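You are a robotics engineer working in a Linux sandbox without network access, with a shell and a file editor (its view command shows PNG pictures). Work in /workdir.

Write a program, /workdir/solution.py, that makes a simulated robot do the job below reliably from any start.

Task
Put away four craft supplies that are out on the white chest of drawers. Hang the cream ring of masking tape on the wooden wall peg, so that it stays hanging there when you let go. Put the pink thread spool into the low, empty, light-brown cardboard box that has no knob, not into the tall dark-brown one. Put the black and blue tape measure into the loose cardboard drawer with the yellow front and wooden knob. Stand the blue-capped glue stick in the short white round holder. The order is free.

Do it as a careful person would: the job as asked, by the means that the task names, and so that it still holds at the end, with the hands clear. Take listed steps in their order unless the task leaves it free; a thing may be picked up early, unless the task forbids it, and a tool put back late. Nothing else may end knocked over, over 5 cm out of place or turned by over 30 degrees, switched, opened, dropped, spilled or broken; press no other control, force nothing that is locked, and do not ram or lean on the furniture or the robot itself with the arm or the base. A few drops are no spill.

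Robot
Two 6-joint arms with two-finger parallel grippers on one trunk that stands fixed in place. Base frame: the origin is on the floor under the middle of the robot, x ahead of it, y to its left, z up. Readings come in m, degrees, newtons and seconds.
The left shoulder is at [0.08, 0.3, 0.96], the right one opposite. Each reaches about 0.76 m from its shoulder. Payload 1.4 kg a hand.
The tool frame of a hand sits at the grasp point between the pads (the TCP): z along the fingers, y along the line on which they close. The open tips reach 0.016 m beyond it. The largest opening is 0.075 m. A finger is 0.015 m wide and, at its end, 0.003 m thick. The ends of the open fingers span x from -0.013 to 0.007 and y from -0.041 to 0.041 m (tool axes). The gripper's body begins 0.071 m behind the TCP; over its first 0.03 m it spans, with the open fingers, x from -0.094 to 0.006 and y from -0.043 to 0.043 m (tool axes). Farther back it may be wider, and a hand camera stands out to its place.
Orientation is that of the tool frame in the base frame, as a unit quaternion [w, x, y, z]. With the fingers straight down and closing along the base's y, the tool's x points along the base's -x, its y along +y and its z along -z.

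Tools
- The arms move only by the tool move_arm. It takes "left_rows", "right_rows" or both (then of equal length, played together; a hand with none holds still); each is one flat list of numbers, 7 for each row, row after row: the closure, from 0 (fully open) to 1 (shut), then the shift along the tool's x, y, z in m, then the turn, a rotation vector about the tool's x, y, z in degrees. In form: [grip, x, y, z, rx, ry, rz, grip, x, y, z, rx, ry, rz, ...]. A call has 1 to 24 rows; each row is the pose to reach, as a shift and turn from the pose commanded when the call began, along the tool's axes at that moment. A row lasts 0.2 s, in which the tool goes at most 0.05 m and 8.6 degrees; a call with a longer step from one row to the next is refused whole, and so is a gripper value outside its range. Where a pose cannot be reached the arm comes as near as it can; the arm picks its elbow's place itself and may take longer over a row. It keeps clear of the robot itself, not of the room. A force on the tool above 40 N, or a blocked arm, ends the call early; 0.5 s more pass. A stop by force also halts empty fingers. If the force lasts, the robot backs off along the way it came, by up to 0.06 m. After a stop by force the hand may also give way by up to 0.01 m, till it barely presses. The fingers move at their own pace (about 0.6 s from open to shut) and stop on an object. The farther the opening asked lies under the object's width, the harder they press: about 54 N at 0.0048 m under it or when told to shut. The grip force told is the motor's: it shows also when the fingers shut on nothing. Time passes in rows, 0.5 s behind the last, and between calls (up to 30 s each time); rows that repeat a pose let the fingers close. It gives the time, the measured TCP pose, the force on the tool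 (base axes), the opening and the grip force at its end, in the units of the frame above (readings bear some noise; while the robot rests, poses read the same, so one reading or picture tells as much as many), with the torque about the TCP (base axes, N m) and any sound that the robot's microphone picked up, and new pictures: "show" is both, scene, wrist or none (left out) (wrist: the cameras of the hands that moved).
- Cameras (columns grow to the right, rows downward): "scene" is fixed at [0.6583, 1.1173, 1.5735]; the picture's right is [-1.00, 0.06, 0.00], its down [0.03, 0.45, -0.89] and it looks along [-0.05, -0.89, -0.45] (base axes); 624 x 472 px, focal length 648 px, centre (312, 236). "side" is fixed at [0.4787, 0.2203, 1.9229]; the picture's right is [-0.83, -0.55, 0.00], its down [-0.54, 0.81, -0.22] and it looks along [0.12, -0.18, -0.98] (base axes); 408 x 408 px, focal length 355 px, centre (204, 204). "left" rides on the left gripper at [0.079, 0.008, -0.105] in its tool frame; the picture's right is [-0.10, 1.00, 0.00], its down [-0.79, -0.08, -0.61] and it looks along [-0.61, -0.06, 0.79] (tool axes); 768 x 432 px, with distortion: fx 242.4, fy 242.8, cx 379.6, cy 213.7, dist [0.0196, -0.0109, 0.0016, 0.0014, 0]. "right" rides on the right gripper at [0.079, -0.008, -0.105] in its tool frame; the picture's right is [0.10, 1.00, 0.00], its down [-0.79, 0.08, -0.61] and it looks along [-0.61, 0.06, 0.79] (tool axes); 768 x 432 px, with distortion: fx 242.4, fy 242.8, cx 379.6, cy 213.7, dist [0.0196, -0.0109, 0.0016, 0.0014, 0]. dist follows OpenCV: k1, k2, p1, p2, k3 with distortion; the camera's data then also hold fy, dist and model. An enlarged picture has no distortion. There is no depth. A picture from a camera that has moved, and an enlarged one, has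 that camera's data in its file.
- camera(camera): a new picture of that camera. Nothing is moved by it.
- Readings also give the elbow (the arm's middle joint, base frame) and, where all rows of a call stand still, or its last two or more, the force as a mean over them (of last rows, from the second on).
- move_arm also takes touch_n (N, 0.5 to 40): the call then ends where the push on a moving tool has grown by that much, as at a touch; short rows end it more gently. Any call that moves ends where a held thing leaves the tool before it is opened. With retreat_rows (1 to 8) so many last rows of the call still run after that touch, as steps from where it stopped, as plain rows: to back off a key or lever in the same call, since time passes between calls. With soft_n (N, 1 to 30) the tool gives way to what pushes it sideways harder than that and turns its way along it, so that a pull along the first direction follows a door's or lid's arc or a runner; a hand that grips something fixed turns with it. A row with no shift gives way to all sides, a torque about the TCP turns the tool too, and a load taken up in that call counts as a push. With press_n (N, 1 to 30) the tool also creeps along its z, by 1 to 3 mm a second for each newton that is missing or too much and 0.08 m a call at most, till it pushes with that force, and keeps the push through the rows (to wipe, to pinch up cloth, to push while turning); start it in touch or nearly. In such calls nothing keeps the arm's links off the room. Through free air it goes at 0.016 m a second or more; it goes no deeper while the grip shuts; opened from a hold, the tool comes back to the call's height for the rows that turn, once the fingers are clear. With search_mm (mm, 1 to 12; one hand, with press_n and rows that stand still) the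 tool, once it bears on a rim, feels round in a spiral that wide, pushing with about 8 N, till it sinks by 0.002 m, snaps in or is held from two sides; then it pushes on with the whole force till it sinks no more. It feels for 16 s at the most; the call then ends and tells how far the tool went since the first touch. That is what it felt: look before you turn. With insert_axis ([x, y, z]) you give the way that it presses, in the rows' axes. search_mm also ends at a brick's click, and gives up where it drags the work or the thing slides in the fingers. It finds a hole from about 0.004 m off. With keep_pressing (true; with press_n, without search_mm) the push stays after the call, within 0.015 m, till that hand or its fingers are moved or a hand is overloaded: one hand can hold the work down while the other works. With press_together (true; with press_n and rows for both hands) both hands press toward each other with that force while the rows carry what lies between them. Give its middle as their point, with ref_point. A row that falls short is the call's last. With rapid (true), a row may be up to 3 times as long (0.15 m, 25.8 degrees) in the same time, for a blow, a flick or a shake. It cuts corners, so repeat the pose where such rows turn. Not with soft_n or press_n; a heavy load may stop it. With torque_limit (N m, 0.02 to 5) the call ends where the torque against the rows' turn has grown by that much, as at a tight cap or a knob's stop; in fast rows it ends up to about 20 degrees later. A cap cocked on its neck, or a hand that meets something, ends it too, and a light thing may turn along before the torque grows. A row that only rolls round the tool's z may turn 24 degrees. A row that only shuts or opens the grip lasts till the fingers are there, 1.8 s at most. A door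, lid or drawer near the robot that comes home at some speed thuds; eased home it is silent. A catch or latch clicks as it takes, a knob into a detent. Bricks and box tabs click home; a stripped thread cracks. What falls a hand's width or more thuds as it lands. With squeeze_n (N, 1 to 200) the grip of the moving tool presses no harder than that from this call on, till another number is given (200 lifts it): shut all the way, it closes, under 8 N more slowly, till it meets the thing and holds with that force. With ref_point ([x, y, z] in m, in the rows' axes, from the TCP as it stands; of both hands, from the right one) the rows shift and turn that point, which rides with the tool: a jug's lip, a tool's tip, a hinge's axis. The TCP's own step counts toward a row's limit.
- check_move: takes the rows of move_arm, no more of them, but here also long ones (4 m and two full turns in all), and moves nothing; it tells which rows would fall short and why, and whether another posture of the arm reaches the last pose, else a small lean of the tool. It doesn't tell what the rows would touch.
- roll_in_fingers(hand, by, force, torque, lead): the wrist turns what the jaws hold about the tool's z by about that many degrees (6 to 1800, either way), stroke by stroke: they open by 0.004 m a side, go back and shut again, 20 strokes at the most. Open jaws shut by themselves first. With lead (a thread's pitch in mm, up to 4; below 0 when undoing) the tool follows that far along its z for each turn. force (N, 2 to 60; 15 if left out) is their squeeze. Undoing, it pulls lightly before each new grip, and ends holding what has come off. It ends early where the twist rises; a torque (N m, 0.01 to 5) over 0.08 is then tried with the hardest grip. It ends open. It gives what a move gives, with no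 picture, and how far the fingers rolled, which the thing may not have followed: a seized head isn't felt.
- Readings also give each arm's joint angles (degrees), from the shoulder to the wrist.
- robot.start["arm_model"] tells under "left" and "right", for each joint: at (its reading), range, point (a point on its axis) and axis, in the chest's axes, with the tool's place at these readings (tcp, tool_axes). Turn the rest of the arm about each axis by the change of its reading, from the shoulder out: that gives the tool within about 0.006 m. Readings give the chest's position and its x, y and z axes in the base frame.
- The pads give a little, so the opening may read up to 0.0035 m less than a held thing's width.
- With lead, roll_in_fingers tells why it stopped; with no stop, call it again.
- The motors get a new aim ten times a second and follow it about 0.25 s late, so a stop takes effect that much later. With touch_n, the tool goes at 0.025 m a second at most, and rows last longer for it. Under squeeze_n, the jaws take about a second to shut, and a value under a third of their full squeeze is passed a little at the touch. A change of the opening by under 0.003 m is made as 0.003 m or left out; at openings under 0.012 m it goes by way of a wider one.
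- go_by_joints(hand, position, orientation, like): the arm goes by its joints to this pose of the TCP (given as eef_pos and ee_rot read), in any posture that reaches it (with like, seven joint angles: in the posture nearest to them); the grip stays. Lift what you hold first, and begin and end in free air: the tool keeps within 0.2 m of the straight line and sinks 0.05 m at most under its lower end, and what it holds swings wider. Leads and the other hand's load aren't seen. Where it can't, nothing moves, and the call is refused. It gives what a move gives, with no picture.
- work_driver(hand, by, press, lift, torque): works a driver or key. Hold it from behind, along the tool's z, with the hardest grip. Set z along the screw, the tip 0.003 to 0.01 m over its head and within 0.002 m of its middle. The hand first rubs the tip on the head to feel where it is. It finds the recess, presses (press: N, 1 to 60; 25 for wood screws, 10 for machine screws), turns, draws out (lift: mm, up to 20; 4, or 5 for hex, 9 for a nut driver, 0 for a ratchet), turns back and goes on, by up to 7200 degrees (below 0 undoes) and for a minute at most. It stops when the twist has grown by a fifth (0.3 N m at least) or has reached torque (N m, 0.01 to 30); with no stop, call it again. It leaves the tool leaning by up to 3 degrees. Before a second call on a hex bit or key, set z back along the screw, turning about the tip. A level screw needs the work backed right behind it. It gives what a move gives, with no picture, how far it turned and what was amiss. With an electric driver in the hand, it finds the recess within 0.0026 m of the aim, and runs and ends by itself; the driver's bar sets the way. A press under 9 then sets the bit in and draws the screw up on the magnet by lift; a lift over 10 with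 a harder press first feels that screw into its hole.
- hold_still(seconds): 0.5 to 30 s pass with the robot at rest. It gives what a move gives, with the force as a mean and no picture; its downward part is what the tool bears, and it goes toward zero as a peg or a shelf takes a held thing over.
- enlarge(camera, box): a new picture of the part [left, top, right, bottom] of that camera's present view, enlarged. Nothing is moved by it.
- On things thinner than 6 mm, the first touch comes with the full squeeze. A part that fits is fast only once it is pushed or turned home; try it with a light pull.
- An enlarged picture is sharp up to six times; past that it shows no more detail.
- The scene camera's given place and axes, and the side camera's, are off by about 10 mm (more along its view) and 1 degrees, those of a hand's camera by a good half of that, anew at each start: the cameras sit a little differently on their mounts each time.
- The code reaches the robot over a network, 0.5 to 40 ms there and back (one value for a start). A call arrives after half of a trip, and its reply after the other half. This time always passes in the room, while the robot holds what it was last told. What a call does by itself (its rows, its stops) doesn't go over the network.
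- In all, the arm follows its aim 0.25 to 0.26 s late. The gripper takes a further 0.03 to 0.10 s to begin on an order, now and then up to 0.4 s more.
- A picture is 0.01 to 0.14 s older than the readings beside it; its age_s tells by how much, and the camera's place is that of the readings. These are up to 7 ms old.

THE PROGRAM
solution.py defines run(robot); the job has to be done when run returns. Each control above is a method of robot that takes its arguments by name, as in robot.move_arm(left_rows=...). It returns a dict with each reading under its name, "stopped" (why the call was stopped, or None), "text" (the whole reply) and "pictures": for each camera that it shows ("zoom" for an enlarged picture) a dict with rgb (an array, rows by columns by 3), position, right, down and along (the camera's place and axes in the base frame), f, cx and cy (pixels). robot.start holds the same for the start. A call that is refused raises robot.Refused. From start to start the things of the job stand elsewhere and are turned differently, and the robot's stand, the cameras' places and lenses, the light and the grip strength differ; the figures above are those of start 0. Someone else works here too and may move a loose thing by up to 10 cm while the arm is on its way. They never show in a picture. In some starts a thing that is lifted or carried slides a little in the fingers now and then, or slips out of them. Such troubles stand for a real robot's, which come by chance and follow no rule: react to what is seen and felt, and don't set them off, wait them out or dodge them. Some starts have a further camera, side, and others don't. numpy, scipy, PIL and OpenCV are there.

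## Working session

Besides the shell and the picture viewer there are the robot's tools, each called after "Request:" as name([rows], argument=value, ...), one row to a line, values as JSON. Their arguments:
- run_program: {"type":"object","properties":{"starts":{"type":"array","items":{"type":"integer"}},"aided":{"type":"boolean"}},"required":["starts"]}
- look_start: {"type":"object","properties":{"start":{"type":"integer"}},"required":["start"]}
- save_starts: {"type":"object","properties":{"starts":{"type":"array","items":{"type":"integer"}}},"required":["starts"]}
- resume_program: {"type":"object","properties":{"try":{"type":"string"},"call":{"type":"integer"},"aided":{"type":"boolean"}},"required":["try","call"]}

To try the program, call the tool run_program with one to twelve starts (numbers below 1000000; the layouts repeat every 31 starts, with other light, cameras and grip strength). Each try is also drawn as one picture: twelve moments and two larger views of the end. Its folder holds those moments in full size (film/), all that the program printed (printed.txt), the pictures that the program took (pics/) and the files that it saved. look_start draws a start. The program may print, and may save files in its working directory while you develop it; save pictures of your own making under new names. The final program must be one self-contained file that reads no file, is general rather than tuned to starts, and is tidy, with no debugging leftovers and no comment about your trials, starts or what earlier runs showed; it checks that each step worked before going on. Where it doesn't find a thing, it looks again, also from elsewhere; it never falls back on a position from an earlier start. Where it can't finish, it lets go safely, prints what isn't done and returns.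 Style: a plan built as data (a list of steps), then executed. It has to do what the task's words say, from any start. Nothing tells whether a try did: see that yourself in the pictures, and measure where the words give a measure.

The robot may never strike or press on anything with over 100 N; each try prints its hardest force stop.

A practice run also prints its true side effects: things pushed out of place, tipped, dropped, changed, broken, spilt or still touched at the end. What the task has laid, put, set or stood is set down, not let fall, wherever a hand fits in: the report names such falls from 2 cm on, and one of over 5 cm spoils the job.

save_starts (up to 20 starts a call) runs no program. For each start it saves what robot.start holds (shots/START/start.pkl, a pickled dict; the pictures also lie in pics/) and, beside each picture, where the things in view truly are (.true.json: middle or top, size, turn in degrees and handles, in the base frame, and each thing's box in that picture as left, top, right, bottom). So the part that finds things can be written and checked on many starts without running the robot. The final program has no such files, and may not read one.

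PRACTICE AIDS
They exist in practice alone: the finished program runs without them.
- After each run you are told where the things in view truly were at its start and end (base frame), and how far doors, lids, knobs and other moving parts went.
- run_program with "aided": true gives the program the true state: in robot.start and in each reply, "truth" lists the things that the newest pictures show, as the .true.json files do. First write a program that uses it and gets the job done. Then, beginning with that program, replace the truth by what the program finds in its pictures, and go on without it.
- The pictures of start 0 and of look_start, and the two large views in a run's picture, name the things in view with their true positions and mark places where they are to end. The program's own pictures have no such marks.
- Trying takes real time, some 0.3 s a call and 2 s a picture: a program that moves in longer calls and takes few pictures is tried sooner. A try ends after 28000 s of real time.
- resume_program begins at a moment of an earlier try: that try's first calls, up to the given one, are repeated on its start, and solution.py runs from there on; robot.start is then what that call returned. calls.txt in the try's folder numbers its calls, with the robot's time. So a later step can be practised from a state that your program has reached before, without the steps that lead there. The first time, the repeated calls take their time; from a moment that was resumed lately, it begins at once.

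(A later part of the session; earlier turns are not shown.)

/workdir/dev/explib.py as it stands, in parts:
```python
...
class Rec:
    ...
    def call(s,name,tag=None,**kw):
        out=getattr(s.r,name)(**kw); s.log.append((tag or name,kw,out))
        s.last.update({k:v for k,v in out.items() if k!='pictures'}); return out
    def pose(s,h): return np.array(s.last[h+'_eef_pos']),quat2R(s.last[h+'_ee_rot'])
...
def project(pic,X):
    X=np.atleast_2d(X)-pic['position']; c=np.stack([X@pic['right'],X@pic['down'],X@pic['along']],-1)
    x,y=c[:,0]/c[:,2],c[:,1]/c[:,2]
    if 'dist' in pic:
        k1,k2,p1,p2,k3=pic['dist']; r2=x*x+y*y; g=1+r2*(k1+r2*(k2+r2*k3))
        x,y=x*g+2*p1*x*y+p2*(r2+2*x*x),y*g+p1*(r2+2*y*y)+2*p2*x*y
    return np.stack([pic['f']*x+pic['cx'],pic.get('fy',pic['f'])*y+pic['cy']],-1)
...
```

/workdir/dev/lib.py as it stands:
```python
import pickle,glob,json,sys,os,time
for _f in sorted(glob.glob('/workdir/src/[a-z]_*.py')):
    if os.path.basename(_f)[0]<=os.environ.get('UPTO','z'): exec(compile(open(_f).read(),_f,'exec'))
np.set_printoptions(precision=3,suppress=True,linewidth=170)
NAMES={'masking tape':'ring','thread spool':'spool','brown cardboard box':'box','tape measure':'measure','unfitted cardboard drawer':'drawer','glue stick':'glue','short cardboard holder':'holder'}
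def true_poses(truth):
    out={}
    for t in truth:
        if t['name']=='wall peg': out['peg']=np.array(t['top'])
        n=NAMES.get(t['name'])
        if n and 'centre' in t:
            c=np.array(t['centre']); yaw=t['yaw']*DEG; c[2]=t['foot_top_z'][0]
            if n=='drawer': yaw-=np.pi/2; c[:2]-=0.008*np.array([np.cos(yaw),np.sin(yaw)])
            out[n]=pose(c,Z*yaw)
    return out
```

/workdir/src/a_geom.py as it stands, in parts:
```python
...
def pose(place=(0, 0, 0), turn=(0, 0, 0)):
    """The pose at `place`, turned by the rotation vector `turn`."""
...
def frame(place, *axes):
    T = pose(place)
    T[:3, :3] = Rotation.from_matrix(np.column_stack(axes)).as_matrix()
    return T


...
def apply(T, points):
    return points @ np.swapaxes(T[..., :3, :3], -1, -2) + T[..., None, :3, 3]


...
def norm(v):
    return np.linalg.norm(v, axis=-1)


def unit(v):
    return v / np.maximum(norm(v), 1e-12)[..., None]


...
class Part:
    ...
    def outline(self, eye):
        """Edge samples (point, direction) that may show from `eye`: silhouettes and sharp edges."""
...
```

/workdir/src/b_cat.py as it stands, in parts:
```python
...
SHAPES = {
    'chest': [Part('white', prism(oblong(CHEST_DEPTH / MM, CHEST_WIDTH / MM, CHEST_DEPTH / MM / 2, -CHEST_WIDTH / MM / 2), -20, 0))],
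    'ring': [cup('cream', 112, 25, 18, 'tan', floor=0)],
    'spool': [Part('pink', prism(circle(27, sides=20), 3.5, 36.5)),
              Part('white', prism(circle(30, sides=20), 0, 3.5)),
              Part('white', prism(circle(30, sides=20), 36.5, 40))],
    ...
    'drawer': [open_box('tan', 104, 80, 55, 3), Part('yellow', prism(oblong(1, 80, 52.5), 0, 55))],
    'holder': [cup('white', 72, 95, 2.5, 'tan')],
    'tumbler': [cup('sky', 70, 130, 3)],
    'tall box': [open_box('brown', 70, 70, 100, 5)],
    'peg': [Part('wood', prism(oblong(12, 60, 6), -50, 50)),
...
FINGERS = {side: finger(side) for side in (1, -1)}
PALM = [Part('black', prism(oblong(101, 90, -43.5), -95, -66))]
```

View /workdir/view/a.png

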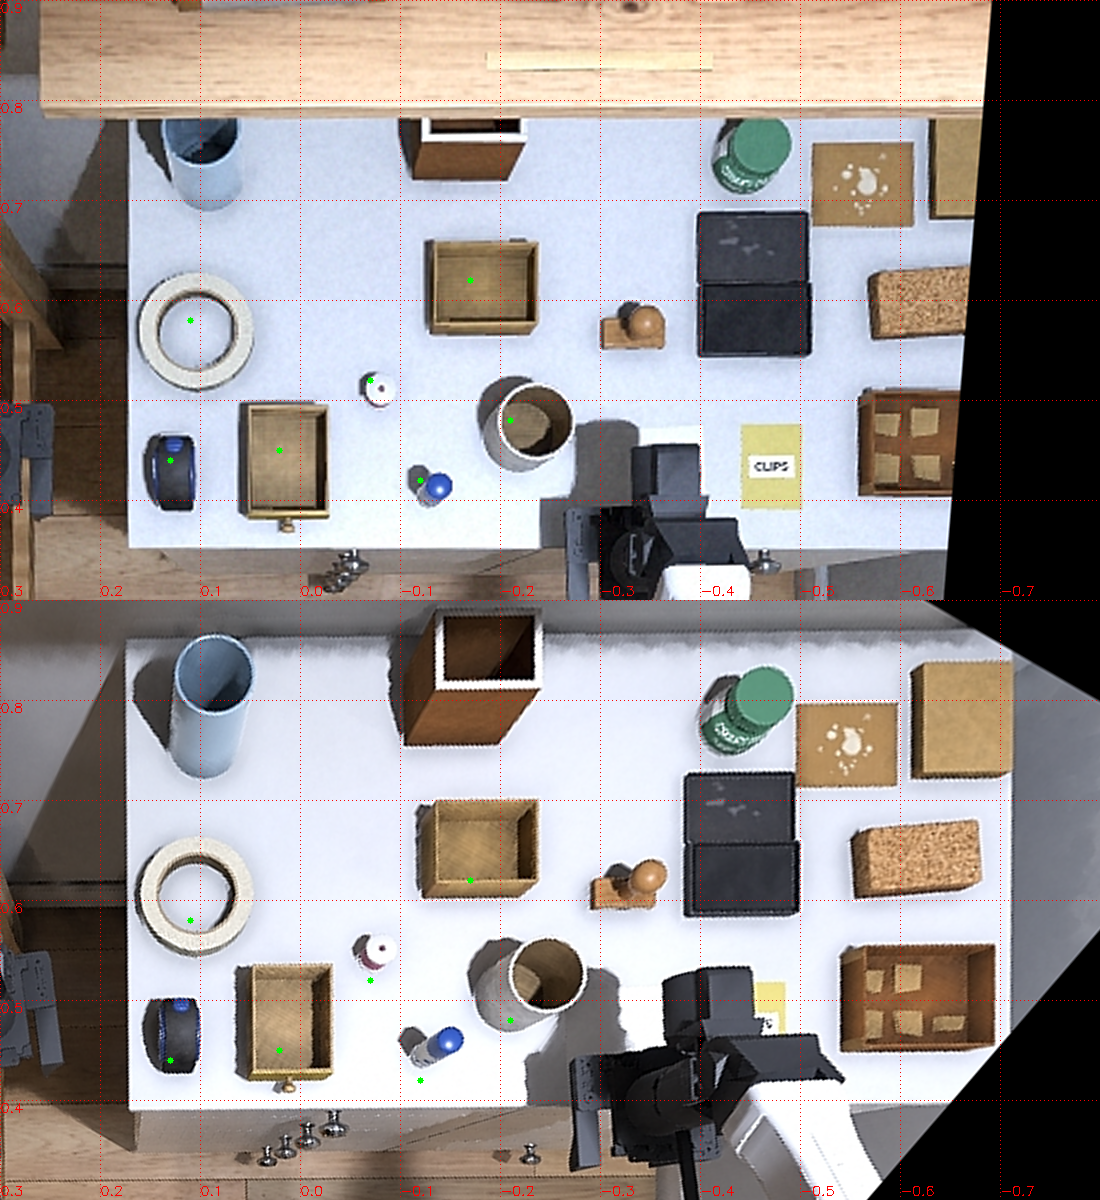

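```bash
cd /workdir; sed -i 's/^CHEST_DEPTH, CHEST_WIDTH = .*/CHEST_DEPTH, CHEST_WIDTH = 0.47, 0.89/; s/open_box(.brown., 70, 70, 100, 5)/open_box("brown", 85, 65, 100, 5)/' src/b_cat.py
cat > src/c_pic.py <<'E'


# ---------------------------------------------------------------------------------------------
# Pictures and colours
# ---------------------------------------------------------------------------------------------

# Each colour as ranges of log(red / green), log(blue / green) and log(brightness), all taken
# against the white of the chest top.
COLOURS = {
    'white': [(-0.06, 0.06), (-0.07, 0.07), (-0.25, 1)],
    'grey': [(-0.06, 0.08), (-0.12, 0.07), (-1.1, 1)],
    'cream': [(0.0, 0.10), (-0.30, -0.13), (-1.0, 1)],
    'tan': [(0.12, 0.36), (-0.80, -0.30), (-1.9, 0.1)],
    'yellow': [(0.05, 0.25), (-1.30, -0.75), (-1.5, 0.1)],
    'blue': [(-0.70, -0.20), (0.30, 1.00), (-1.8, 0)],
    'sky': [(-0.35, -0.12), (0.03, 0.20), (-1.2, 0.2)],
    'pink': [(0.35, 1.00), (0.08, 0.45), (-1.6, 0.1)],
    'black': [(-0.10, 0.10), (-0.12, 0.12), (-9, -1.0)],
    'brown': [(0.42, 0.75), (-0.90, -0.40), (-2.0, 0)],
    'wood': [(0.22, 0.50), (-0.85, -0.35), (-1.8, 0.1)],
}
COLOUR_NAMES = list(COLOURS)
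COLOUR_SLACK = (0.04, 0.06, 0.15)
NOTHING = -1


def sample(image, pixels):
    """The image's values at pixel positions of any shape; beyond the border, the border's."""
    flat = pixels.reshape(-1, 2).astype(np.float32)
    padded = np.zeros((len(flat) // 1024 + 1, 1024, 2), np.float32)
    padded.reshape(-1, 2)[:len(flat)] = flat
    values = cv2.remap(image, padded, None, cv2.INTER_LINEAR, borderMode=cv2.BORDER_REPLICATE)
    return values.reshape(-1, *image.shape[2:])[:len(flat)].reshape(pixels.shape[:-1] + image.shape[2:])


class Picture:
    """A picture freed of distortion, colour cast and exposure, with the camera's pose."""

    def __init__(self, data):
        self.camera = frame(data['position'], data['right'], data['down'], data['along'])
        self.focal = np.array([data['f'], data.get('fy', data['f'])])
        self.centre = np.array([data['cx'], data['cy']]) - 0.5
        rgb = np.asarray(data['rgb'], np.float32)
        self.size = np.array(rgb.shape[1::-1])
        if 'dist' in data:
            K = np.vstack([np.column_stack([np.diag(self.focal), self.centre]), Z])
            maps = cv2.initUndistortRectifyMap(K, np.asarray(data['dist'], float), None, K, tuple(self.size), cv2.CV_32FC1)
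            rgb = cv2.remap(rgb, *maps, cv2.INTER_CUBIC, borderMode=cv2.BORDER_REPLICATE).clip(0, 255)
        self.rgb = cv2.GaussianBlur(rgb, (0, 0), 0.6)
        log = np.log(self.rgb + 10)
        self.tone = np.dstack([log[..., 0] - log[..., 1], log[..., 2] - log[..., 1], log.mean(-1)])
        self.tone -= self.white_point()
        weighted = self.tone * np.float32([1.5, 1.5, 1])
        dx, dy = (cv2.Sobel(weighted, cv2.CV_32F, i, 1 - i, scale=1 / 8) for i in (1, 0))
        self.structure = np.dstack([dot(dx, dx), 2 * dot(dx, dy), dot(dy, dy)])
        self.maps = {}

    def white_point(self):
        tone, rgb = self.tone[::3, ::3].reshape(-1, 3), self.rgb[::3, ::3].reshape(-1, 3)
        neutral = norm(tone[:, :2]) < 0.25
        level = np.percentile(tone[neutral, 2], 96)
        unclipped = tone[neutral & (rgb.max(1) < 245)]
        bright = unclipped[unclipped[:, 2] >= np.percentile(unclipped[:, 2], 88)]
        return np.float32([*np.median(bright[:, :2], axis=0), level])

    def colour(self, index, blur=0):
        """How well each pixel agrees with a colour, from 0 to 1."""
        if (index, blur) not in self.maps:
            if blur:
                agreement = cv2.GaussianBlur(self.colour(index), (0, 0), blur)
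            else:
                low, high = np.float32(COLOURS[COLOUR_NAMES[index]]).T
                beyond = (self.tone - self.tone.clip(low, high)) / np.float32(COLOUR_SLACK)
                agreement = 1 / (1 + dot(beyond, beyond))
            self.maps[index, blur] = agreement
        return self.maps[index, blur]

    def agreement(self, colours, pixels, blur=0):
        """Agreement of pixels (first axis: as `colours`) with their colours; 0 for NOTHING."""
        result = np.zeros(pixels.shape[:-1], np.float32)
        for index in np.unique(colours[colours != NOTHING]):
            result[colours == index] = sample(self.colour(index, blur), pixels[colours == index])
        return result

    def contrast(self, pixels, direction):
        """How fast the picture changes at pixels along directions."""
        dx, dy = np.moveaxis(direction, -1, 0)
        return np.sqrt(np.maximum(dot(sample(self.structure, pixels), np.stack([dx * dx, dx * dy, dy * dy], -1)), 0))

    def project(self, local):
        """Pixels of points given in the camera's frame."""
        return local[..., :2] / np.maximum(local[..., 2:], 1e-3) * self.focal + self.centre

    def rays(self, pixels):
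        flat = (pixels - self.centre) / self.focal
        return unit(np.concatenate([flat, np.ones_like(flat[..., :1])], -1))

    def shows(self, pixels, border=4):
        return ((pixels > border) & (pixels < self.size - 1 - border)).all(-1)


def cast(bodies, rays):
    """Casts rays from the camera at bodies, given as (parts, pose in the camera's frame).

    Gives for each ray the distance, the colour and the index of the body that it meets.
    """
    depth, colour, owner = np.full(len(rays), np.inf), np.full(len(rays), NOTHING), np.full(len(rays), NOTHING)
    for index, (parts, T) in enumerate(bodies):
        origin, local = inv(T)[:3, 3], rays @ T[:3, :3]
        for part in parts:
            toward = part.centre - origin
            ahead = np.maximum(local @ toward, 0)
            near = np.flatnonzero(toward @ toward - ahead ** 2 < part.radius ** 2)
            if len(near):
                distance, lined = part.hit(origin, local[near])
                closer = distance < depth[near]
                near = near[closer]
                depth[near], owner[near] = distance[closer], index
                colour[near] = np.where(lined[closer], COLOUR_NAMES.index(part.lining), COLOUR_NAMES.index(part.colour))
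    return depth, colour, owner


class Outline:
    """The edges that some of the bodies should show in a picture, as sample points."""

    def __init__(self, picture, bodies, wanted):
        found = [(i, part.outline(inv(bodies[i][1])[:3, 3])) for i in wanted for part in bodies[i][0]]
        owner = np.concatenate([np.full(len(edges), i) for i, edges in found])
        own = np.concatenate([edges for _, edges in found])
        T = np.array([T for _, T in bodies])[owner]
        local, along = np.einsum('nij,nkj->kni', T[:, :3, :3], own)
        local += T[:, :3, 3]
        pixel = picture.project(local)
        tangent = unit(picture.project(local + 1e-5 * along) - pixel)
        keep = np.flatnonzero((local[:, 2] > 0.02) & picture.shows(pixel))
        cells = np.column_stack([pixel[keep] // 3, np.abs(tangent[keep, 0]) > 0.7, owner[keep]])
        keep = keep[np.unique(cells, axis=0, return_index=True)[1]]
        self.in_frame = np.bincount(owner[keep], minlength=len(bodies))
        depth = cast(bodies, unit(local[keep]))[0]
        keep = keep[depth > norm(local[keep]) - 2.5 * MM]
        normal = tangent[keep] @ [[0, 1], [-1, 0]]
        sides = pixel[keep, None] + np.array([[-2], [2]]) * normal[:, None]
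        _, colours, owners = (a.reshape(-1, 2) for a in cast(bodies, picture.rays(sides.reshape(-1, 2))))
        mine = owners == owner[keep, None]
        flip, real = ~mine[:, 0], mine.any(1)
        normal[flip], colours[flip] = -normal[flip], colours[flip, ::-1]
        keep = keep[real]
        self.owner, self.point, self.local, self.pixel = owner[keep], own[keep, 0], local[keep], pixel[keep]
        self.normal, (self.inside, self.outside) = normal[real], colours[real].T

    def boundary_score(self, picture, pixels, blur):
        """How well colours change across each point, for points put at pixels (points, guesses, 2)."""
        step = self.normal[:, None] * max(blur, 1.5)
        inside = np.where(self.inside != self.outside, self.inside, NOTHING)
        change = picture.agreement(inside, pixels - step, blur) - picture.agreement(inside, pixels + step, blur)
        return change * picture.shows(pixels, 0)

    def nearby_edges(self, picture, reach):
        """The picture's edges along each point's normal: their offsets and how well they suit."""
        steps = np.arange(-reach - 1, reach + 2)
        normal = self.normal[:, None]
        pixels = self.pixel[:, None] + steps[:, None] * normal
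        across = picture.contrast(pixels, normal)
        clean = np.maximum(across - picture.contrast(pixels, normal @ [[0, 1], [-1, 0]]) - 0.008, 0)
        suit = clean / (clean + 0.04) * picture.shows(pixels, 2)
        suit *= 0.15 + 0.85 * picture.agreement(self.inside, pixels - 2 * normal)
        alike = picture.agreement(np.where(self.inside != self.outside, self.inside, NOTHING), pixels + 2.5 * normal)
        suit *= 1 - 0.6 * alike
        before, here, after = across[:, :-2], across[:, 1:-1], across[:, 2:]
        peak = (here > before) & (here >= after)
        shift = np.where(peak, 0.5 * (before - after) / np.minimum(before - 2 * here + after, -1e-9), 0)
        return steps[1:-1] + shift, suit[:, 1:-1] * peak
E
sed -i "s/Part('white', prism(circle/Part('grey', prism(circle/g; s/cup('white'/cup('grey'/" src/b_cat.py
cat >> dev/lib.py <<'E'
def overlay(pic,o,scale=1,im=None):
    im=cv2.resize(pic.rgb[:,:,::-1].astype(np.uint8),None,fx=scale,fy=scale,interpolation=cv2.INTER_CUBIC) if im is None else im
    for p in o.pixel:
        u,v=((p+0.5)*scale).astype(int); im[v:v+1+(scale>1),u:u+1+(scale>1)]=(0,255,0)
    return im
def grid(ims,n,path):
    H=max(i.shape[0] for i in ims);W=max(i.shape[1] for i in ims); o=[]
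    for i in ims:
        c=np.zeros((H,W,3),np.uint8); c[:i.shape[0],:i.shape[1]]=i; o.append(c)
    while len(o)%n:o.append(np.zeros_like(o[0]))
    cv2.imwrite(path,np.vstack([np.hstack(o[i:i+n]) for i in range(0,len(o),n)]))
def read_tool(o,h):
    w,x,y,z=o[h+'_ee_rot']; return pose(o[h+'_eef_pos'],Rotation.from_quat([x,y,z,w]).as_rotvec())
def nominal_mount(start,h):
    m=start['arm_model'][h]; d=start['pictures'][h]
    return inv(frame(np.add(m['tcp'],start['chest position']),*m['tool_axes']))@frame(d['position'],d['right'],d['down'],d['along'])
def hand_bodies(M,width):
    C=inv(M); return [(FINGERS[s],C@pose(Y*s*width/2)) for s in (1,-1)]+[(PALM,C)]
def pix_jac(pic,local,normal):
    z=local[:,2]; g=normal*pic.focal/z[:,None]; return np.column_stack([g,-dot(g,local[:,:2])/z])
def match(off,suit,pred,sig):
    d=off-pred[:,None]; sc=suit*np.exp(-0.5*(d/sig)**2); k=sc.argmax(1); i=np.arange(len(k)); return off[i,k],sc[i,k]
E
cat > dev/fingers.py <<'E'
exec(open('/workdir/dev/lib.py').read())
rng=np.random.default_rng(0)
def fit_mount(pics,M0,width=0.075):
    M=M0.copy(); sig=np.r_[[5*MM,5*MM,9*MM],[0.6*DEG]*3]
    o=Outline(pics[0],hand_bodies(M,width),[0,1]); keepz=o.point[:,2]>-0.066
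    mu=np.zeros(6); S=np.diag(sig**2)*1.5
    for blur in (8,8,4,4,2,2):
        xs=rng.multivariate_normal(mu,S,500); L=apply(inv(pose(xs[:,:3],xs[:,3:])),o.local)
        sc=sum(o.boundary_score(p,p.project(L).swapaxes(0,1),blur)[keepz].mean(0) for p in pics)/len(pics)-0.003*((xs/sig)**2).sum(1)
        e=xs[np.argsort(-sc)[:40]]; mu=e.mean(0); S=np.cov(e.T)*1.5
    x=mu
    for s in (3,2,1.5,1,1):
        M=M0@pose(x[:3],x[3:]); H=np.diag(sig**-2); b=-x/sig**2
        for p in pics:
            o=Outline(p,hand_bodies(M,width),[0,1]); off,suit=o.nearby_edges(p,8); r,w=match(off,suit,np.zeros(len(off)),s)
            w=w*(o.outside==NOTHING)*(o.point[:,2]>-0.066); g=pix_jac(p,o.local,o.normal); J=-np.c_[g,np.cross(o.local,g)]; w=w*0.15/len(pics)
            H+=J.T@(J*w[:,None]); b+=J.T@(w*r)
        x=x+np.linalg.solve(H,b)
    return M0@pose(x[:3],x[3:]),x
if __name__=='__main__':
    ims=[];xs=[]
    for s in sorted(int(x) for x in os.listdir('/workdir/shots')):
        d=pickle.load(open(f'/workdir/shots/{s}/start.pkl','rb'))
        for h in('left','right'):
            p=Picture(d['pictures'][h]); M,x=fit_mount([p],nominal_mount(d,h)); xs.append(x/np.r_[[MM]*3,[DEG]*3])
            if len(ims)<4: ims.append(overlay(p,Outline(p,hand_bodies(M,0.075),[0,1,2]),2)[300:,350:1250])
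    xs=np.array(xs); print(nominal_mount(d,'left'))
    for k in (0,1): print(xs[k::2].mean(0),xs[k::2].std(0),np.abs(xs[k::2]).max(0))
    grid(ims,2,'/workdir/view/a.png')
E
time python3 dev/fingers.py
```

```text
[[-0.097 -0.787 -0.61   0.079]
 [ 0.995 -0.077 -0.06   0.007]
 [ 0.    -0.613  0.79  -0.105]
 [ 0.     0.     0.     1.   ]]
[-0.568 -0.391  1.74   0.053  0.057  0.067] [3.216 3.117 7.624 0.2   0.153 0.19 ] [10.655  7.263 18.748  0.564  0.355  0.485]
[ 0.572 -0.541  1.056  0.187  0.073  0.067] [2.916 3.325 5.948 0.169 0.153 0.262] [ 7.204  7.786 16.148  0.532  0.418  0.642]
real	0m13.181s
user	0m13.355s
sys	0m0.517s
```

View /workdir/view/a.png

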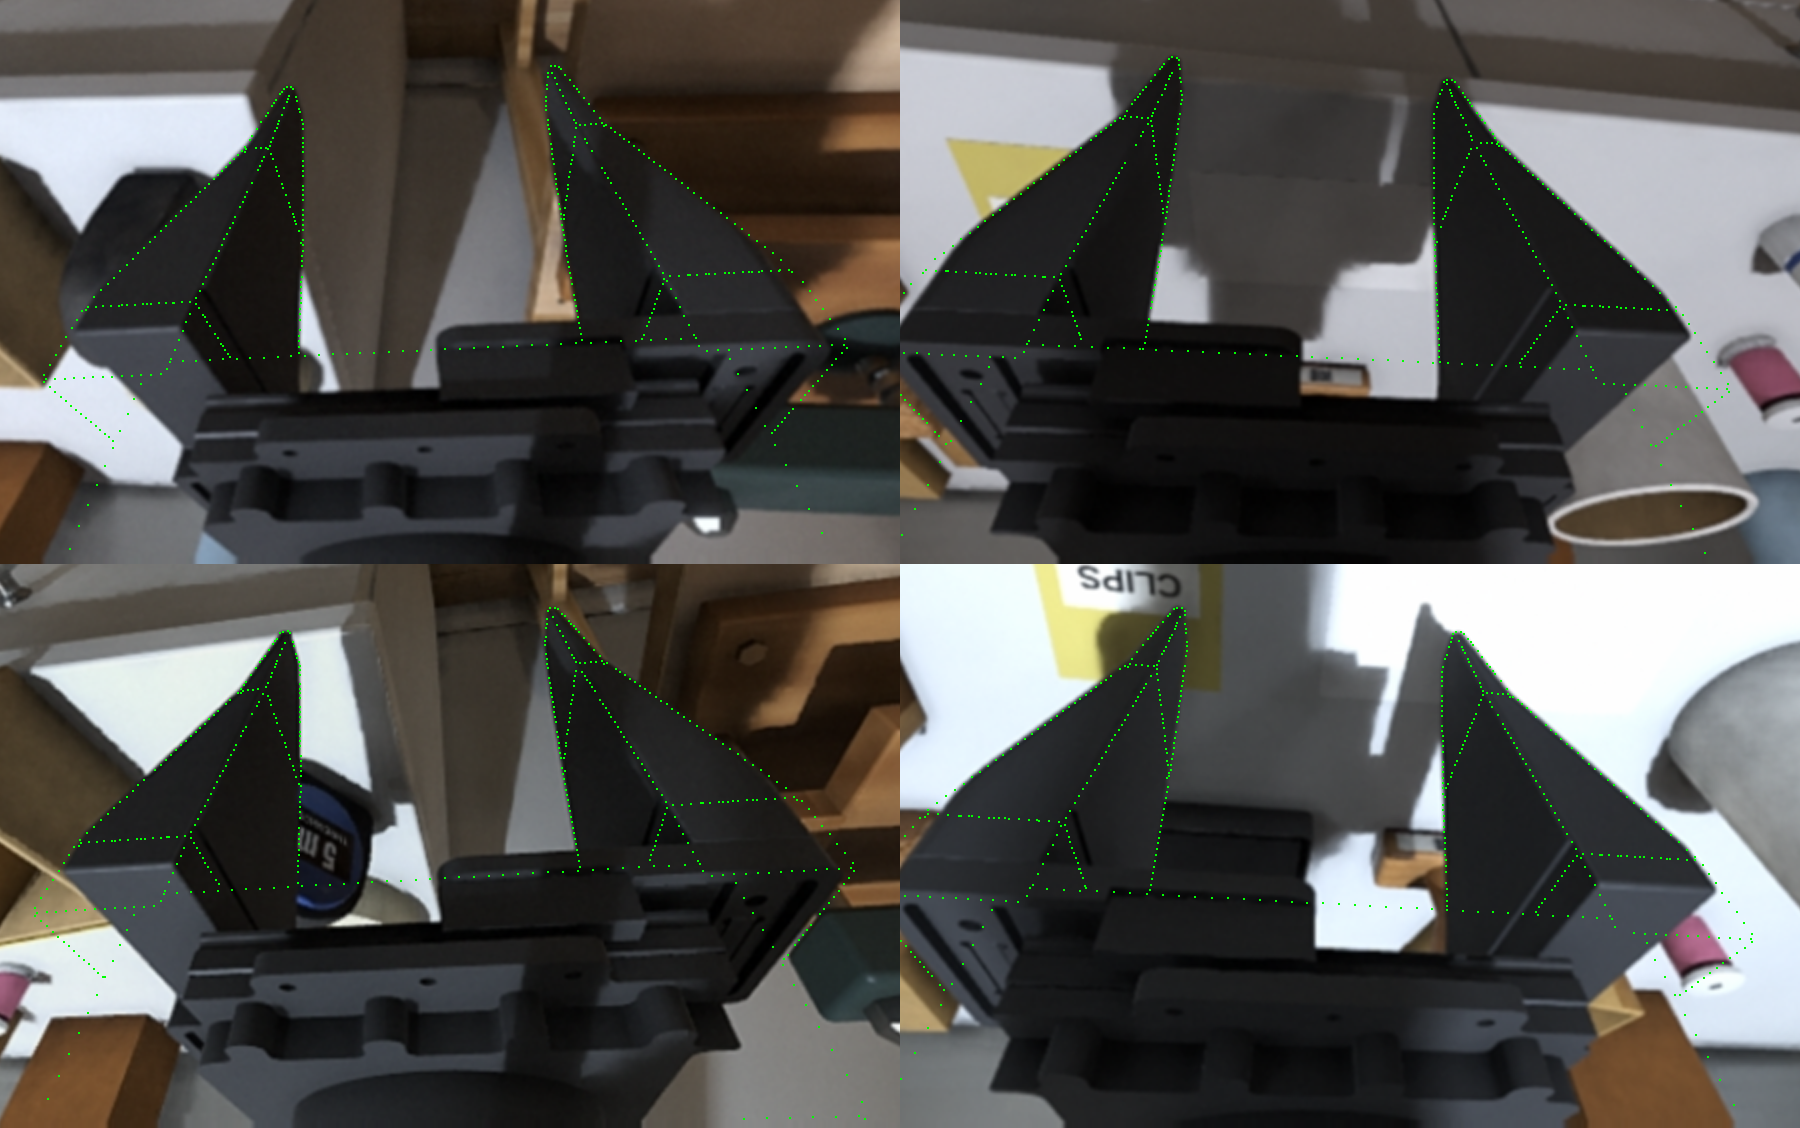

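```bash
cd /workdir; cat > dev/fingers2.py <<'E'
__name__='x'
exec(open('/workdir/dev/fingers.py').read())
rows=[];xs=[]
for run in sorted(glob.glob('/workdir/runs/005_start*')):
    L=pickle.load(open(run+'/log.pkl','rb')); st=L[0][2]
    for h in('left','right'):
        pics=[Picture(o['pictures'][h]) for t,k,o in L if t in('survey','near') and h in o['pictures']][::2]
        M,x=fit_mount(pics,nominal_mount(st,h)); M1,x1=fit_mount([Picture(st['pictures'][h])],nominal_mount(st,h))
        tip=np.array([[0,0,0.01]]); print(run[-8:],h,x/np.r_[[MM]*3,[DEG]*3],'single-picture tip diff',(apply(inv(M),tip)-apply(inv(M1),tip))[0]/MM)
        for p in pics:
            o=Outline(p,hand_bodies(M,0.075),[0,1]); off,suit=o.nearby_edges(p,8); r,w=match(off,suit,np.zeros(len(off)),3)
            k=(o.outside==NOTHING)&(w>0.3); rows.append(np.c_[o.owner,o.point/MM,r*o.local[:,2]/242/MM][k])
R=np.vstack(rows)
for f in(0,1):
  for nm,m in(('front',R[:,1]>6.5),('back',R[:,1]<-5.9),('tip',(R[:,1]<6.5)&(R[:,1]>-5.9))):
    print(f,nm,[(z,round(float(np.median(R[k,4])),2)) for z in range(-66,20,6) if (k:=m&(R[:,0]==f)&(abs(R[:,3]-z)<3)).sum()>10])
E
python3 dev/fingers2.py
```

```text
5_start0 left [-2.849 -1.312 -1.093  0.265 -0.255 -0.334] single-picture tip diff [0.062 0.334 0.168]
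5_start0 right [-0.25   1.084  3.214  0.233  0.045  0.222] single-picture tip diff [-0.    -0.237  0.401]
5_start1 left [-1.907  5.33   0.455  0.255 -0.035  0.044] single-picture tip diff [ 0.025 -0.007 -0.035]
5_start1 right [-2.246  4.048  5.663  0.215 -0.016  0.031] single-picture tip diff [-0.065  0.059 -0.291]
_start22 left [-3.575  3.389 10.924  0.292 -0.096  0.338] single-picture tip diff [ 0.004  0.831 -1.057]
_start22 right [ 3.628 -2.603  2.291  0.024  0.271  0.432] single-picture tip diff [-0.024 -0.149  0.246]
5_start3 left [ 0.553 -0.049 -8.989  0.198  0.036  0.017] single-picture tip diff [ 0.109  0.698 -0.941]
5_start3 right [ 4.228  1.417 12.135  0.155  0.187 -0.156] single-picture tip diff [ 0.022 -0.105  0.192]
5_start8 left [ 0.697 -3.709  8.908  0.285  0.008 -0.152] single-picture tip diff [-0.028  0.161  0.089]
5_start8 right [-4.506 -7.868 10.042  0.413 -0.038  0.457] single-picture tip diff [-0.074 -0.013 -0.083]
5_start9 left [-0.674  2.635 10.462  0.391 -0.134 -0.398] single-picture tip diff [ 0.033  0.848 -1.3  ]
5_start9 right [-7.087  5.087 -2.27   0.002 -0.116  0.416] single-picture tip diff [-0.052 -0.149  0.483]
0 front [(-60, -0.58), (-54, -0.36), (-48, 0.0), (-42, 0.05), (-36, 0.06), (-30, 0.08), (-24, 0.1), (-18, 0.1), (-12, 0.08), (-6, -0.09), (0, -0.16), (6, -0.23), (12, -0.38), (18, -0.46)]
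0 back [(-66, -1.17), (-42, 0.51), (-36, 0.13), (-30, 0.05), (-24, -0.03), (-18, -0.15), (-12, -0.25), (-6, -0.1), (0, 0.07), (6, 0.06), (12, -0.08), (18, -0.18)]
0 tip [(-66, -0.93), (18, 0.08)]
1 front [(-60, -0.66), (-54, -0.14), (-48, 0.0), (-42, 0.03), (-36, 0.04), (-30, 0.05), (-24, 0.05), (-18, 0.08), (-12, 0.07), (-6, -0.11), (0, -0.17), (6, -0.23), (12, -0.31), (18, -0.45)]
1 back [(-66, -1.05), (-36, 0.16), (-30, 0.04), (-24, -0.05), (-18, -0.17), (-12, -0.27), (-6, -0.13), (0, 0.02), (6, 0.03), (12, -0.12), (18, -0.24)]
1 tip [(-66, -0.39), (18, 0.09)]
```

```bash
cd /workdir; sed -i 's/cuts = \[section.*/cuts = [section(16, -6, 0.1, 2.1), section(-12, -30, 0.75, 7), section(-55, -69, 3.9, 25)]/' src/b_cat.py
cat > dev/fitcams.py <<'E'
__name__='x'
exec(open('/workdir/dev/fingers.py').read())
def room(T):
    o=T['peg']-[0.792,0.255,1.121]; W=dict(T)
    W['chest']=pose(o+[0.37,0.175,0.84]); W['tumbler']=pose(o+[0.74,0.10,0.84]); W['tall box']=pose(o+[0.76,-0.15,0.84],Z*np.pi/2); W['peg']=pose(o+[0.83,0.255,1.114])
    return W
def fit_cam(p,W,M,width=0.075,coarse=True,C=None):
    names=list(W); C=p.camera@inv(p.M0)@M if C is None else C
    B=lambda C:[(SHAPES[n],inv(C)@W[n]) for n in names]+hand_bodies(M,width)
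    sig=np.r_[[8*MM]*3,[3*DEG]*3]; want=range(len(names))
    if coarse:
        o=Outline(p,B(C),want); cnt=np.bincount(o.owner); wt=1/np.sqrt(cnt[o.owner]); wt/=wt.sum()
        mu=np.zeros(6); S=np.diag(sig**2)
        for blur in (12,8,8,4,4,2,2):
            xs=rng.multivariate_normal(mu,S,500); L=apply(inv(pose(xs[:,:3],xs[:,3:])),o.local)
            sc=wt@o.boundary_score(p,p.project(L).swapaxes(0,1),blur)-0.002*((xs/sig)**2).sum(1)
            e=xs[np.argsort(-sc)[:30]]; mu=e.mean(0); S=np.cov(e.T)*2
        C=C@pose(mu[:3],mu[3:])
    for s in (3,2,1.5,1,1):
        o=Outline(p,B(C),want); off,suit=o.nearby_edges(p,8); r,w=match(off,suit,np.zeros(len(off)),s)
        g=pix_jac(p,o.local,o.normal); J=-np.c_[g,np.cross(o.local,g)]; w=w*0.15
        H=np.diag(sig**-2)+J.T@(J*w[:,None]); d=np.linalg.solve(H,J.T@(w*r)); C=C@pose(d[:3],d[3:])
    return C,np.linalg.inv(H),o,r,w/0.15,names
def main():
    out=[];ims=[]
    for run in sorted(glob.glob('/workdir/runs/005_start*')):
        L=pickle.load(open(run+'/log.pkl','rb')); st=L[0][2]; W=room(true_poses(sum([o.get('truth',[]) for t,k,o in L],[])))
        for h in('left','right'):
            E=[(t,o) for t,k,o in L if t in('survey','near') and h in o['pictures']]
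            pics=[Picture(o['pictures'][h]) for t,o in E]; M0=nominal_mount(st,h); M,x=fit_mount(pics[::2],M0)
            for p,(t,rep) in zip(pics,E):
                p.M0=M0; C,cov,o,r,w,names=fit_cam(p,W,M)
                out.append(dict(run=run,h=h,rep=rep,st=st,M=M,M0=M0,C=C,cov=cov,W=W,q=w.mean(),read=p.camera@inv(M0)))
                if run.endswith('t22'): ims.append(overlay(p,o))
        print(run,np.round([d['q'] for d in out if d['run']==run],2))
    pickle.dump(out,open('/workdir/dev/cams.pkl','wb')); grid([ims[i] for i in(0,2,5,8,13,17)],2,'/workdir/view/a.png')
if len(sys.argv)>1 and sys.argv[1]=='fit': main()
E
time python3 dev/fitcams.py fit
```

```text
/workdir/runs/005_start0 [0.34 0.33 0.32 0.34 0.3  0.3  0.35 0.23 0.42 0.34 0.32 0.34 0.34 0.36 0.36]
/workdir/runs/005_start1 [0.32 0.34 0.32 0.32 0.35 0.31 0.35 0.32 0.31 0.32 0.26 0.49 0.28 0.25 0.34 0.27 0.33 0.36 0.32 0.31 0.25 0.37]
/workdir/runs/005_start22 [0.32 0.28 0.28 0.36 0.31 0.25 0.3  0.29 0.27 0.05 0.42 0.33 0.26 0.34 0.34 0.35 0.33 0.29 0.27 0.22 0.35]
/workdir/runs/005_start3 [0.33 0.32 0.33 0.38 0.36 0.29 0.32 0.31 0.32 0.24 0.44 0.34 0.35 0.35 0.34 0.38 0.35 0.32 0.33 0.34 0.37]
/workdir/runs/005_start8 [0.31 0.35 0.32 0.35 0.33 0.29 0.36 0.31 0.29 0.33 0.25 0.39 0.37 0.36 0.35 0.35 0.38 0.35 0.31 0.33 0.34 0.32 0.38]
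/workdir/runs/005_start9 [0.33 0.33 0.33 0.36 0.34 0.3  0.32 0.31 0.31 0.27 0.38 0.36 0.34 0.37 0.36 0.39 0.37 0.33 0.31 0.32 0.38]
real	1m18.570s
user	2m4.408s
sys	0m1.496s
```

View /workdir/view/a.png

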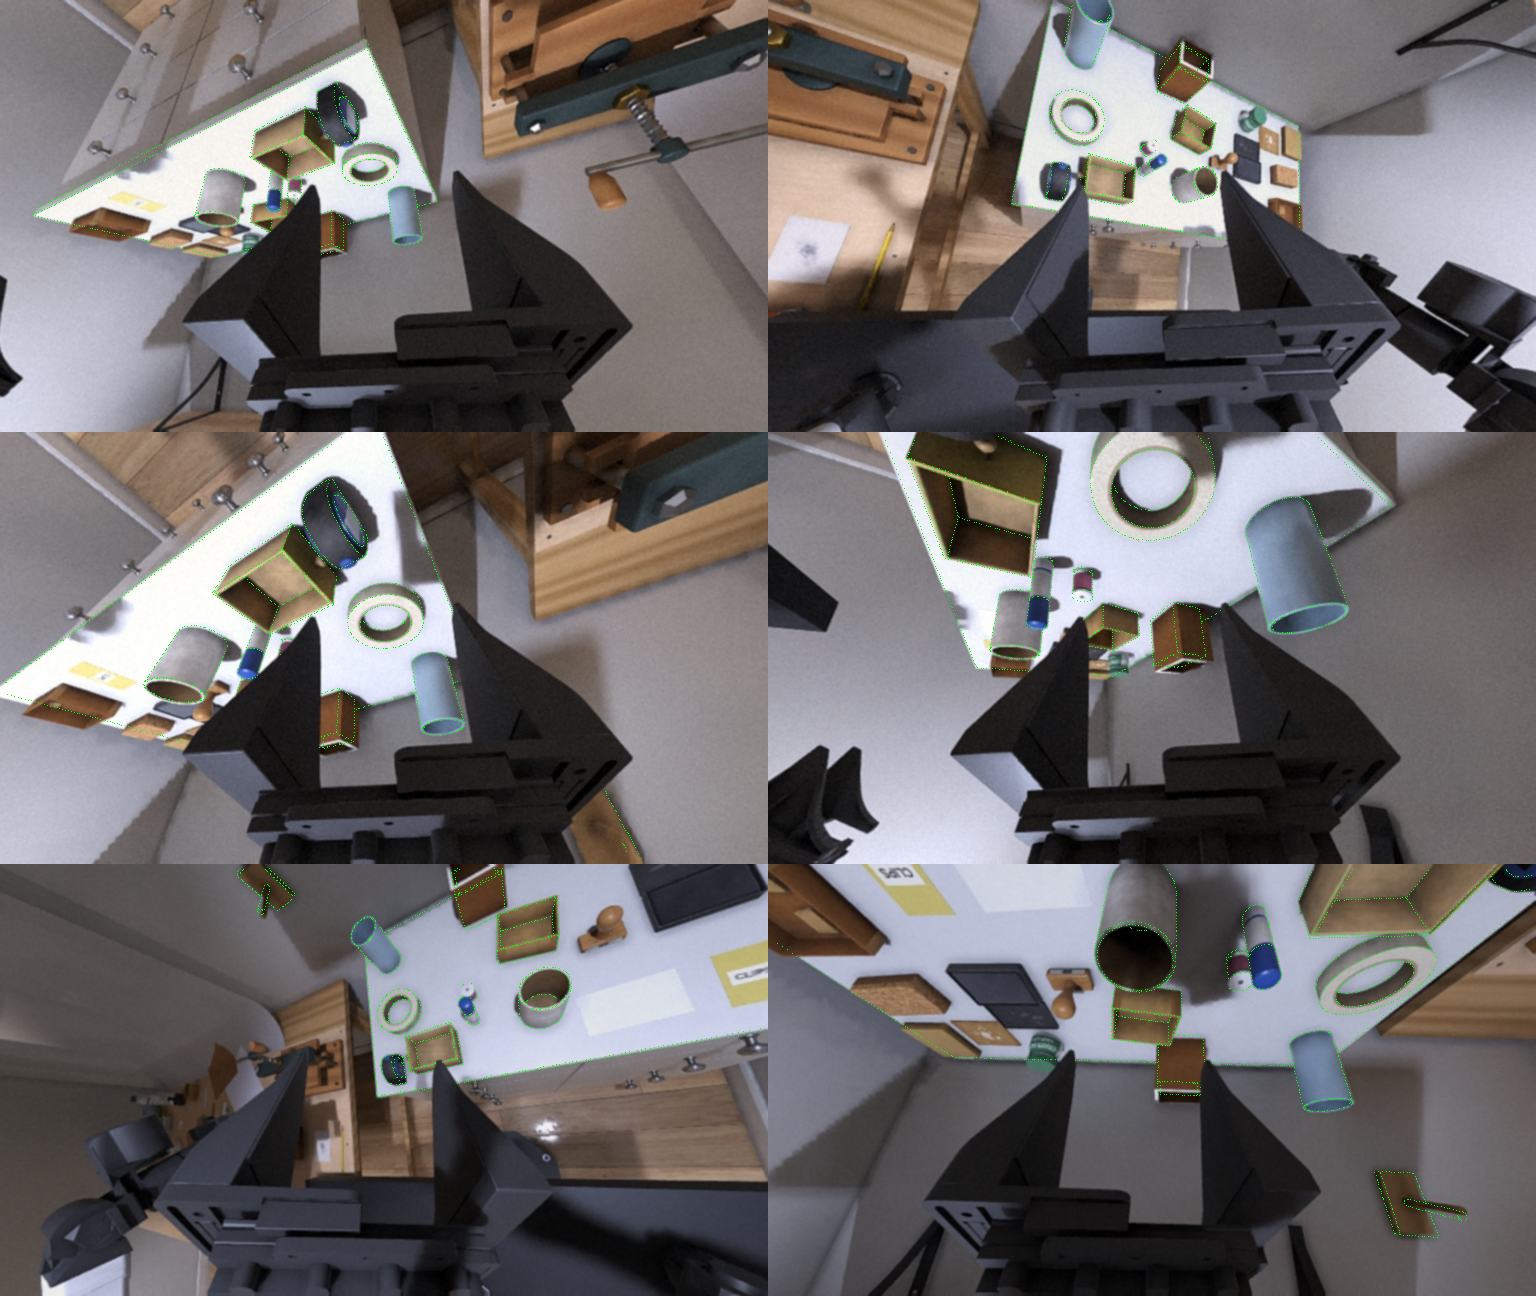

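```bash
cd /workdir; export OMP_NUM_THREADS=1 OPENBLAS_NUM_THREADS=1; cat > dev/shapefit.py <<'E'
__name__='x'
exec(open('/workdir/dev/fitcams.py').read())
D=[d for d in pickle.load(open('/workdir/dev/cams.pkl','rb')) if d['q']>0.2]
rows={}; cols={}
for d in D:
    p=Picture(d['rep']['pictures'][d['h']]); d['W']=room({**d['W'],'peg':true_poses(d['st']['truth'])['peg']})
    C,cov,o,r,w,names=fit_cam(p,d['W'],d['M'],coarse=False,C=d['C']); d['C']=C; d['cov']=cov
    off,suit=o.nearby_edges(p,12); g=pix_jac(p,o.local,o.normal)
    for i,n in enumerate(names):
        k=np.flatnonzero(o.owner==i)
        if not len(k): continue
        R=(inv(C)@d['W'][n])[:3,:3]; hulls=[h for pt in SHAPES[n] for h in(pt.outer,pt.cavity) if h]
        which=np.array([np.min(norm(o.point[k,None]-h.edges[None,:,0]),1) for h in hulls]).argmin(0)
        for j,h in enumerate(hulls):
            kk=k[which==j]; lo,hi=h.corners.min(0),h.corners.max(0); t=(o.point[kk]-lo)/(hi-lo); gb=g[kk]@R
            rows.setdefault((n,j),[]).append((np.c_[gb*(1-t),gb*t],off[kk],suit[kk],lo,hi))
    px=np.stack(np.meshgrid(np.arange(2,766,3),np.arange(2,430,3)),-1).astype(float); sh=px.shape[:2]
    dep,col,own=cast([(SHAPES[n],inv(C)@d['W'][n]) for n in names]+hand_bodies(d['M'],0.075),p.rays(px.reshape(-1,2)))
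    lab=(own*20+col).reshape(sh); core=ndimage.minimum_filter(lab,3)==ndimage.maximum_filter(lab,3); tone=p.tone[2:430:3,2:766:3]
    for l in np.unique(lab[core]):
        if l>=0 and (m:=core&(lab==l)).sum()>4: cols.setdefault(((names+['f','f','palm'])[l//20],COLOUR_NAMES[l%20]),[]).append(tone[m][rng.integers(m.sum(),size=60)])
pickle.dump(D,open('/workdir/dev/cams.pkl','wb'))
for key,v in rows.items():
    J,off,suit=(np.concatenate([a[i] for a in v]) for i in range(3)); x=np.zeros(6)
    for s in(5,4,3,3,2,2,1.5,1.5,1,1,1,1):
        r,w=match(off,suit,J@x,s); x=np.linalg.solve(J.T@(J*w[:,None])+np.eye(6)*1e5,J.T@(w*r))
    print(key,'lo',np.round(v[0][3]/MM,1),'d',np.round(x[:3]/MM,1),'hi',np.round(v[0][4]/MM,1),'d',np.round(x[3:]/MM,1),round(w.mean(),2))
if len(sys.argv)>1:
  for key,v in cols.items():
    v=np.concatenate(v); print(str(key).ljust(24),*[np.round(np.percentile(v[:,i],[2,10,50,90,98]),2) for i in range(3)])
E
python3 dev/shapefit.py c
```

```text
('ring', 0) lo [-56. -56.   0.] d [-0.2 -0.2  0.6] hi [56. 56. 25.] d [ 0.6 -0.2  0. ] 0.41
('ring', 1) lo [-38. -38.   0.] d [0.4 0.3 1. ] hi [38. 38. 25.] d [ 0.1 -0.2  0.1] 0.37
('spool', 0) lo [-13.5 -13.5   3.5] d [1.  0.6 4.8] hi [13.5 13.5 36.5] d [-0.3 -0.2 -1.8] 0.6
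('spool', 1) lo [-15. -15.   0.] d [2.5 3.3 8. ] hi [15.  15.   3.5] d [-2.6 -2.4  3.5] 0.29
('spool', 2) lo [-15.  -15.   36.5] d [-0.8 -1.3  1.4] hi [15. 15. 40.] d [ 1.1  1.  -1.8] 0.23
('box', 0) lo [-50. -40.   0.] d [ 0.9  2.3 -0.5] hi [50. 40. 50.] d [-1.3 -1.4 -0.2] 0.55
('box', 1) lo [-47. -37.   3.] d [-1.7 -0.6 -0.6] hi [47. 37. 50.] d [0.6 0.9 0.7] 0.46
('measure', 0) lo [-33.5 -14.    0. ] d [ 0.  -0.9  1.9] hi [33.5 14.  67. ] d [ 0.6  1.4 -1.5] 0.36
('measure', 1) lo [-25.  -15.5   8. ] d [-3.1 -1.4 -1. ] hi [25.  15.5 58. ] d [1.8 0.5 5.4] 0.4
('drawer', 0) lo [-52. -40.   0.] d [0.4 1.7 0.7] hi [52. 40. 55.] d [ 0.6 -1.9 -1.7] 0.43
('drawer', 1) lo [-49. -37.   3.] d [-0.5 -0.6 -0.5] hi [49. 37. 55.] d [-0.5 -0.4 -0.8] 0.41
('drawer', 2) lo [ 52. -40.   0.] d [0.5 0.2 0.5] hi [53. 40. 55.] d [-0.4  0.3 -0.3] 0.34
('glue', 0) lo [-12.2 -12.2  62. ] d [ 0.6  1.  -1. ] hi [12.2 12.2 97. ] d [-0.8 -0.4  1.7] 0.61
('glue', 1) lo [-12. -12.   0.] d [-0.2 -0.   2.5] hi [12. 12. 62.] d [ 0.  -0.1 -0.7] 0.23
('holder', 0) lo [-36. -36.   0.] d [ 4.6  2.5 -1.3] hi [36. 36. 95.] d [-4.6 -5.1  1.3] 0.32
('holder', 1) lo [-33.5 -33.5   2.5] d [1.2 0.5 6.2] hi [33.5 33.5 95. ] d [-1.3 -2.1  0.9] 0.62
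('chest', 0) lo [   0. -890.  -20.] d [-1.7 -0.3 21.5] hi [470.   0.   0.] d [-0.2  3.5  0.6] 0.44
('tumbler', 0) lo [-35. -35.   0.] d [ 0.8 -0.6 -1.2] hi [ 35.  35. 130.] d [-0.8 -0.2  1.1] 0.42
('tumbler', 1) lo [-32. -32.   3.] d [-1.1  0.   0. ] hi [ 32.  32. 130.] d [1.2 1.5 0.6] 0.5
('tall box', 0) lo [-42.5 -32.5   0. ] d [ -5.6 -12.5   1.5] hi [ 42.5  32.5 100. ] d [ 4.3 -7.7  8.5] 0.29
('tall box', 1) lo [-37.5 -27.5   5. ] d [-1.3 14.6 -0. ] hi [ 37.5  27.5 100. ] d [10.6 -4.5  9.3] 0.13
('peg', 0) lo [  0. -30. -50.] d [ 6.1  0.1 -0.2] hi [12. 30. 50.] d [-1.8  0.9 -0.4] 0.34
('peg', 1) lo [-79.8  -6.   -5.9] d [-9.8  0.1 -1.7] hi [ 1.   6.  19.8] d [ 0.3 -2.1 -6.8] 0.27
('ring', 'cream')        [-0.    0.02  0.04  0.06  0.11] [-0.21 -0.15 -0.11 -0.08 -0.02] [-1.18 -0.71 -0.16 -0.04 -0.01]
('ring', 'tan')          [0.09 0.11 0.13 0.15 0.17] [-0.27 -0.24 -0.22 -0.18 -0.14] [-1.93 -1.48 -1.07 -0.92 -0.83]
('box', 'tan')           [0.17 0.19 0.23 0.28 0.37] [-0.66 -0.48 -0.43 -0.38 -0.33] [-2.02 -1.59 -0.83 -0.56 -0.45]
('measure', 'black')     [-0.23 -0.03  0.02  0.05  0.08] [-0.07 -0.04 -0.    0.11  0.48] [-2.17 -1.92 -1.29 -1.01 -0.85]
('drawer', 'tan')        [0.13 0.15 0.18 0.29 0.34] [-0.55 -0.44 -0.32 -0.27 -0.22] [-1.96 -1.56 -0.68 -0.43 -0.34]
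('drawer', 'yellow')     [0.13 0.15 0.18 0.2  0.22] [-0.71 -0.67 -0.63 -0.48 -0.36] [-1.75 -1.52 -0.93 -0.81 -0.62]
('glue', 'grey')         [-0.09 -0.03  0.01  0.04  0.06] [-0.09 -0.07 -0.03  0.07  0.19] [-1.18 -0.89 -0.52 -0.24 -0.09]
('glue', 'blue')         [-0.45 -0.39 -0.26 -0.16 -0.12] [0.29 0.36 0.48 0.61 0.64] [-1.76 -1.58 -1.26 -0.68 -0.33]
('holder', 'grey')       [-0.01  0.02  0.03  0.06  0.07] [-0.11 -0.08 -0.05 -0.02  0.01] [-0.95 -0.72 -0.48 -0.29 -0.23]
('holder', 'tan')        [0.13 0.18 0.21 0.25 0.27] [-0.42 -0.38 -0.33 -0.28 -0.14] [-2.68 -1.65 -1.21 -1.   -0.82]
('chest', 'white')       [-0.05 -0.02 -0.    0.07  0.29] [-0.44 -0.11 -0.    0.02  0.05] [-1.37 -1.03 -0.04  0.03  0.09]
('tumbler', 'sky')       [-0.21 -0.18 -0.12 -0.1  -0.05] [0.   0.05 0.08 0.13 0.18] [-1.07 -0.82 -0.45 -0.31  0.01]
('tall box', 'brown')    [0.05 0.33 0.4  0.42 0.43] [-0.55 -0.53 -0.5  -0.36 -0.05] [-1.75 -1.6  -1.12 -0.96 -0.18]
('f', 'black')           [-0.03 -0.01  0.04  0.09  0.12] [-0.14 -0.1  -0.04  0.04  0.08] [-2.33 -2.07 -1.8  -1.04 -0.61]
('palm', 'black')        [-0.05 -0.02  0.04  0.1   0.18] [-0.21 -0.11 -0.04  0.05  0.09] [-2.76 -2.39 -1.79 -0.76 -0.22]
('peg', 'wood')          [0.15 0.23 0.27 0.3  0.32] [-0.47 -0.43 -0.39 -0.33 -0.18] [-1.72 -1.45 -1.22 -0.73 -0.6 ]
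('spool', 'grey')        [-0.    0.    0.01  0.07  0.09] [-0.09 -0.07 -0.01  0.01  0.05] [-1.43 -0.99 -0.03  0.05  0.07]
('spool', 'pink')        [0.43 0.47 0.51 0.53 0.54] [0.06 0.1  0.16 0.21 0.28] [-1.76 -1.53 -0.92 -0.61 -0.51]
('measure', 'blue')      [-0.26 -0.2  -0.03  0.03  0.11] [-0.07 -0.01  0.1   0.47  0.54] [-2.14 -1.68 -1.15 -0.54 -0.39]
```

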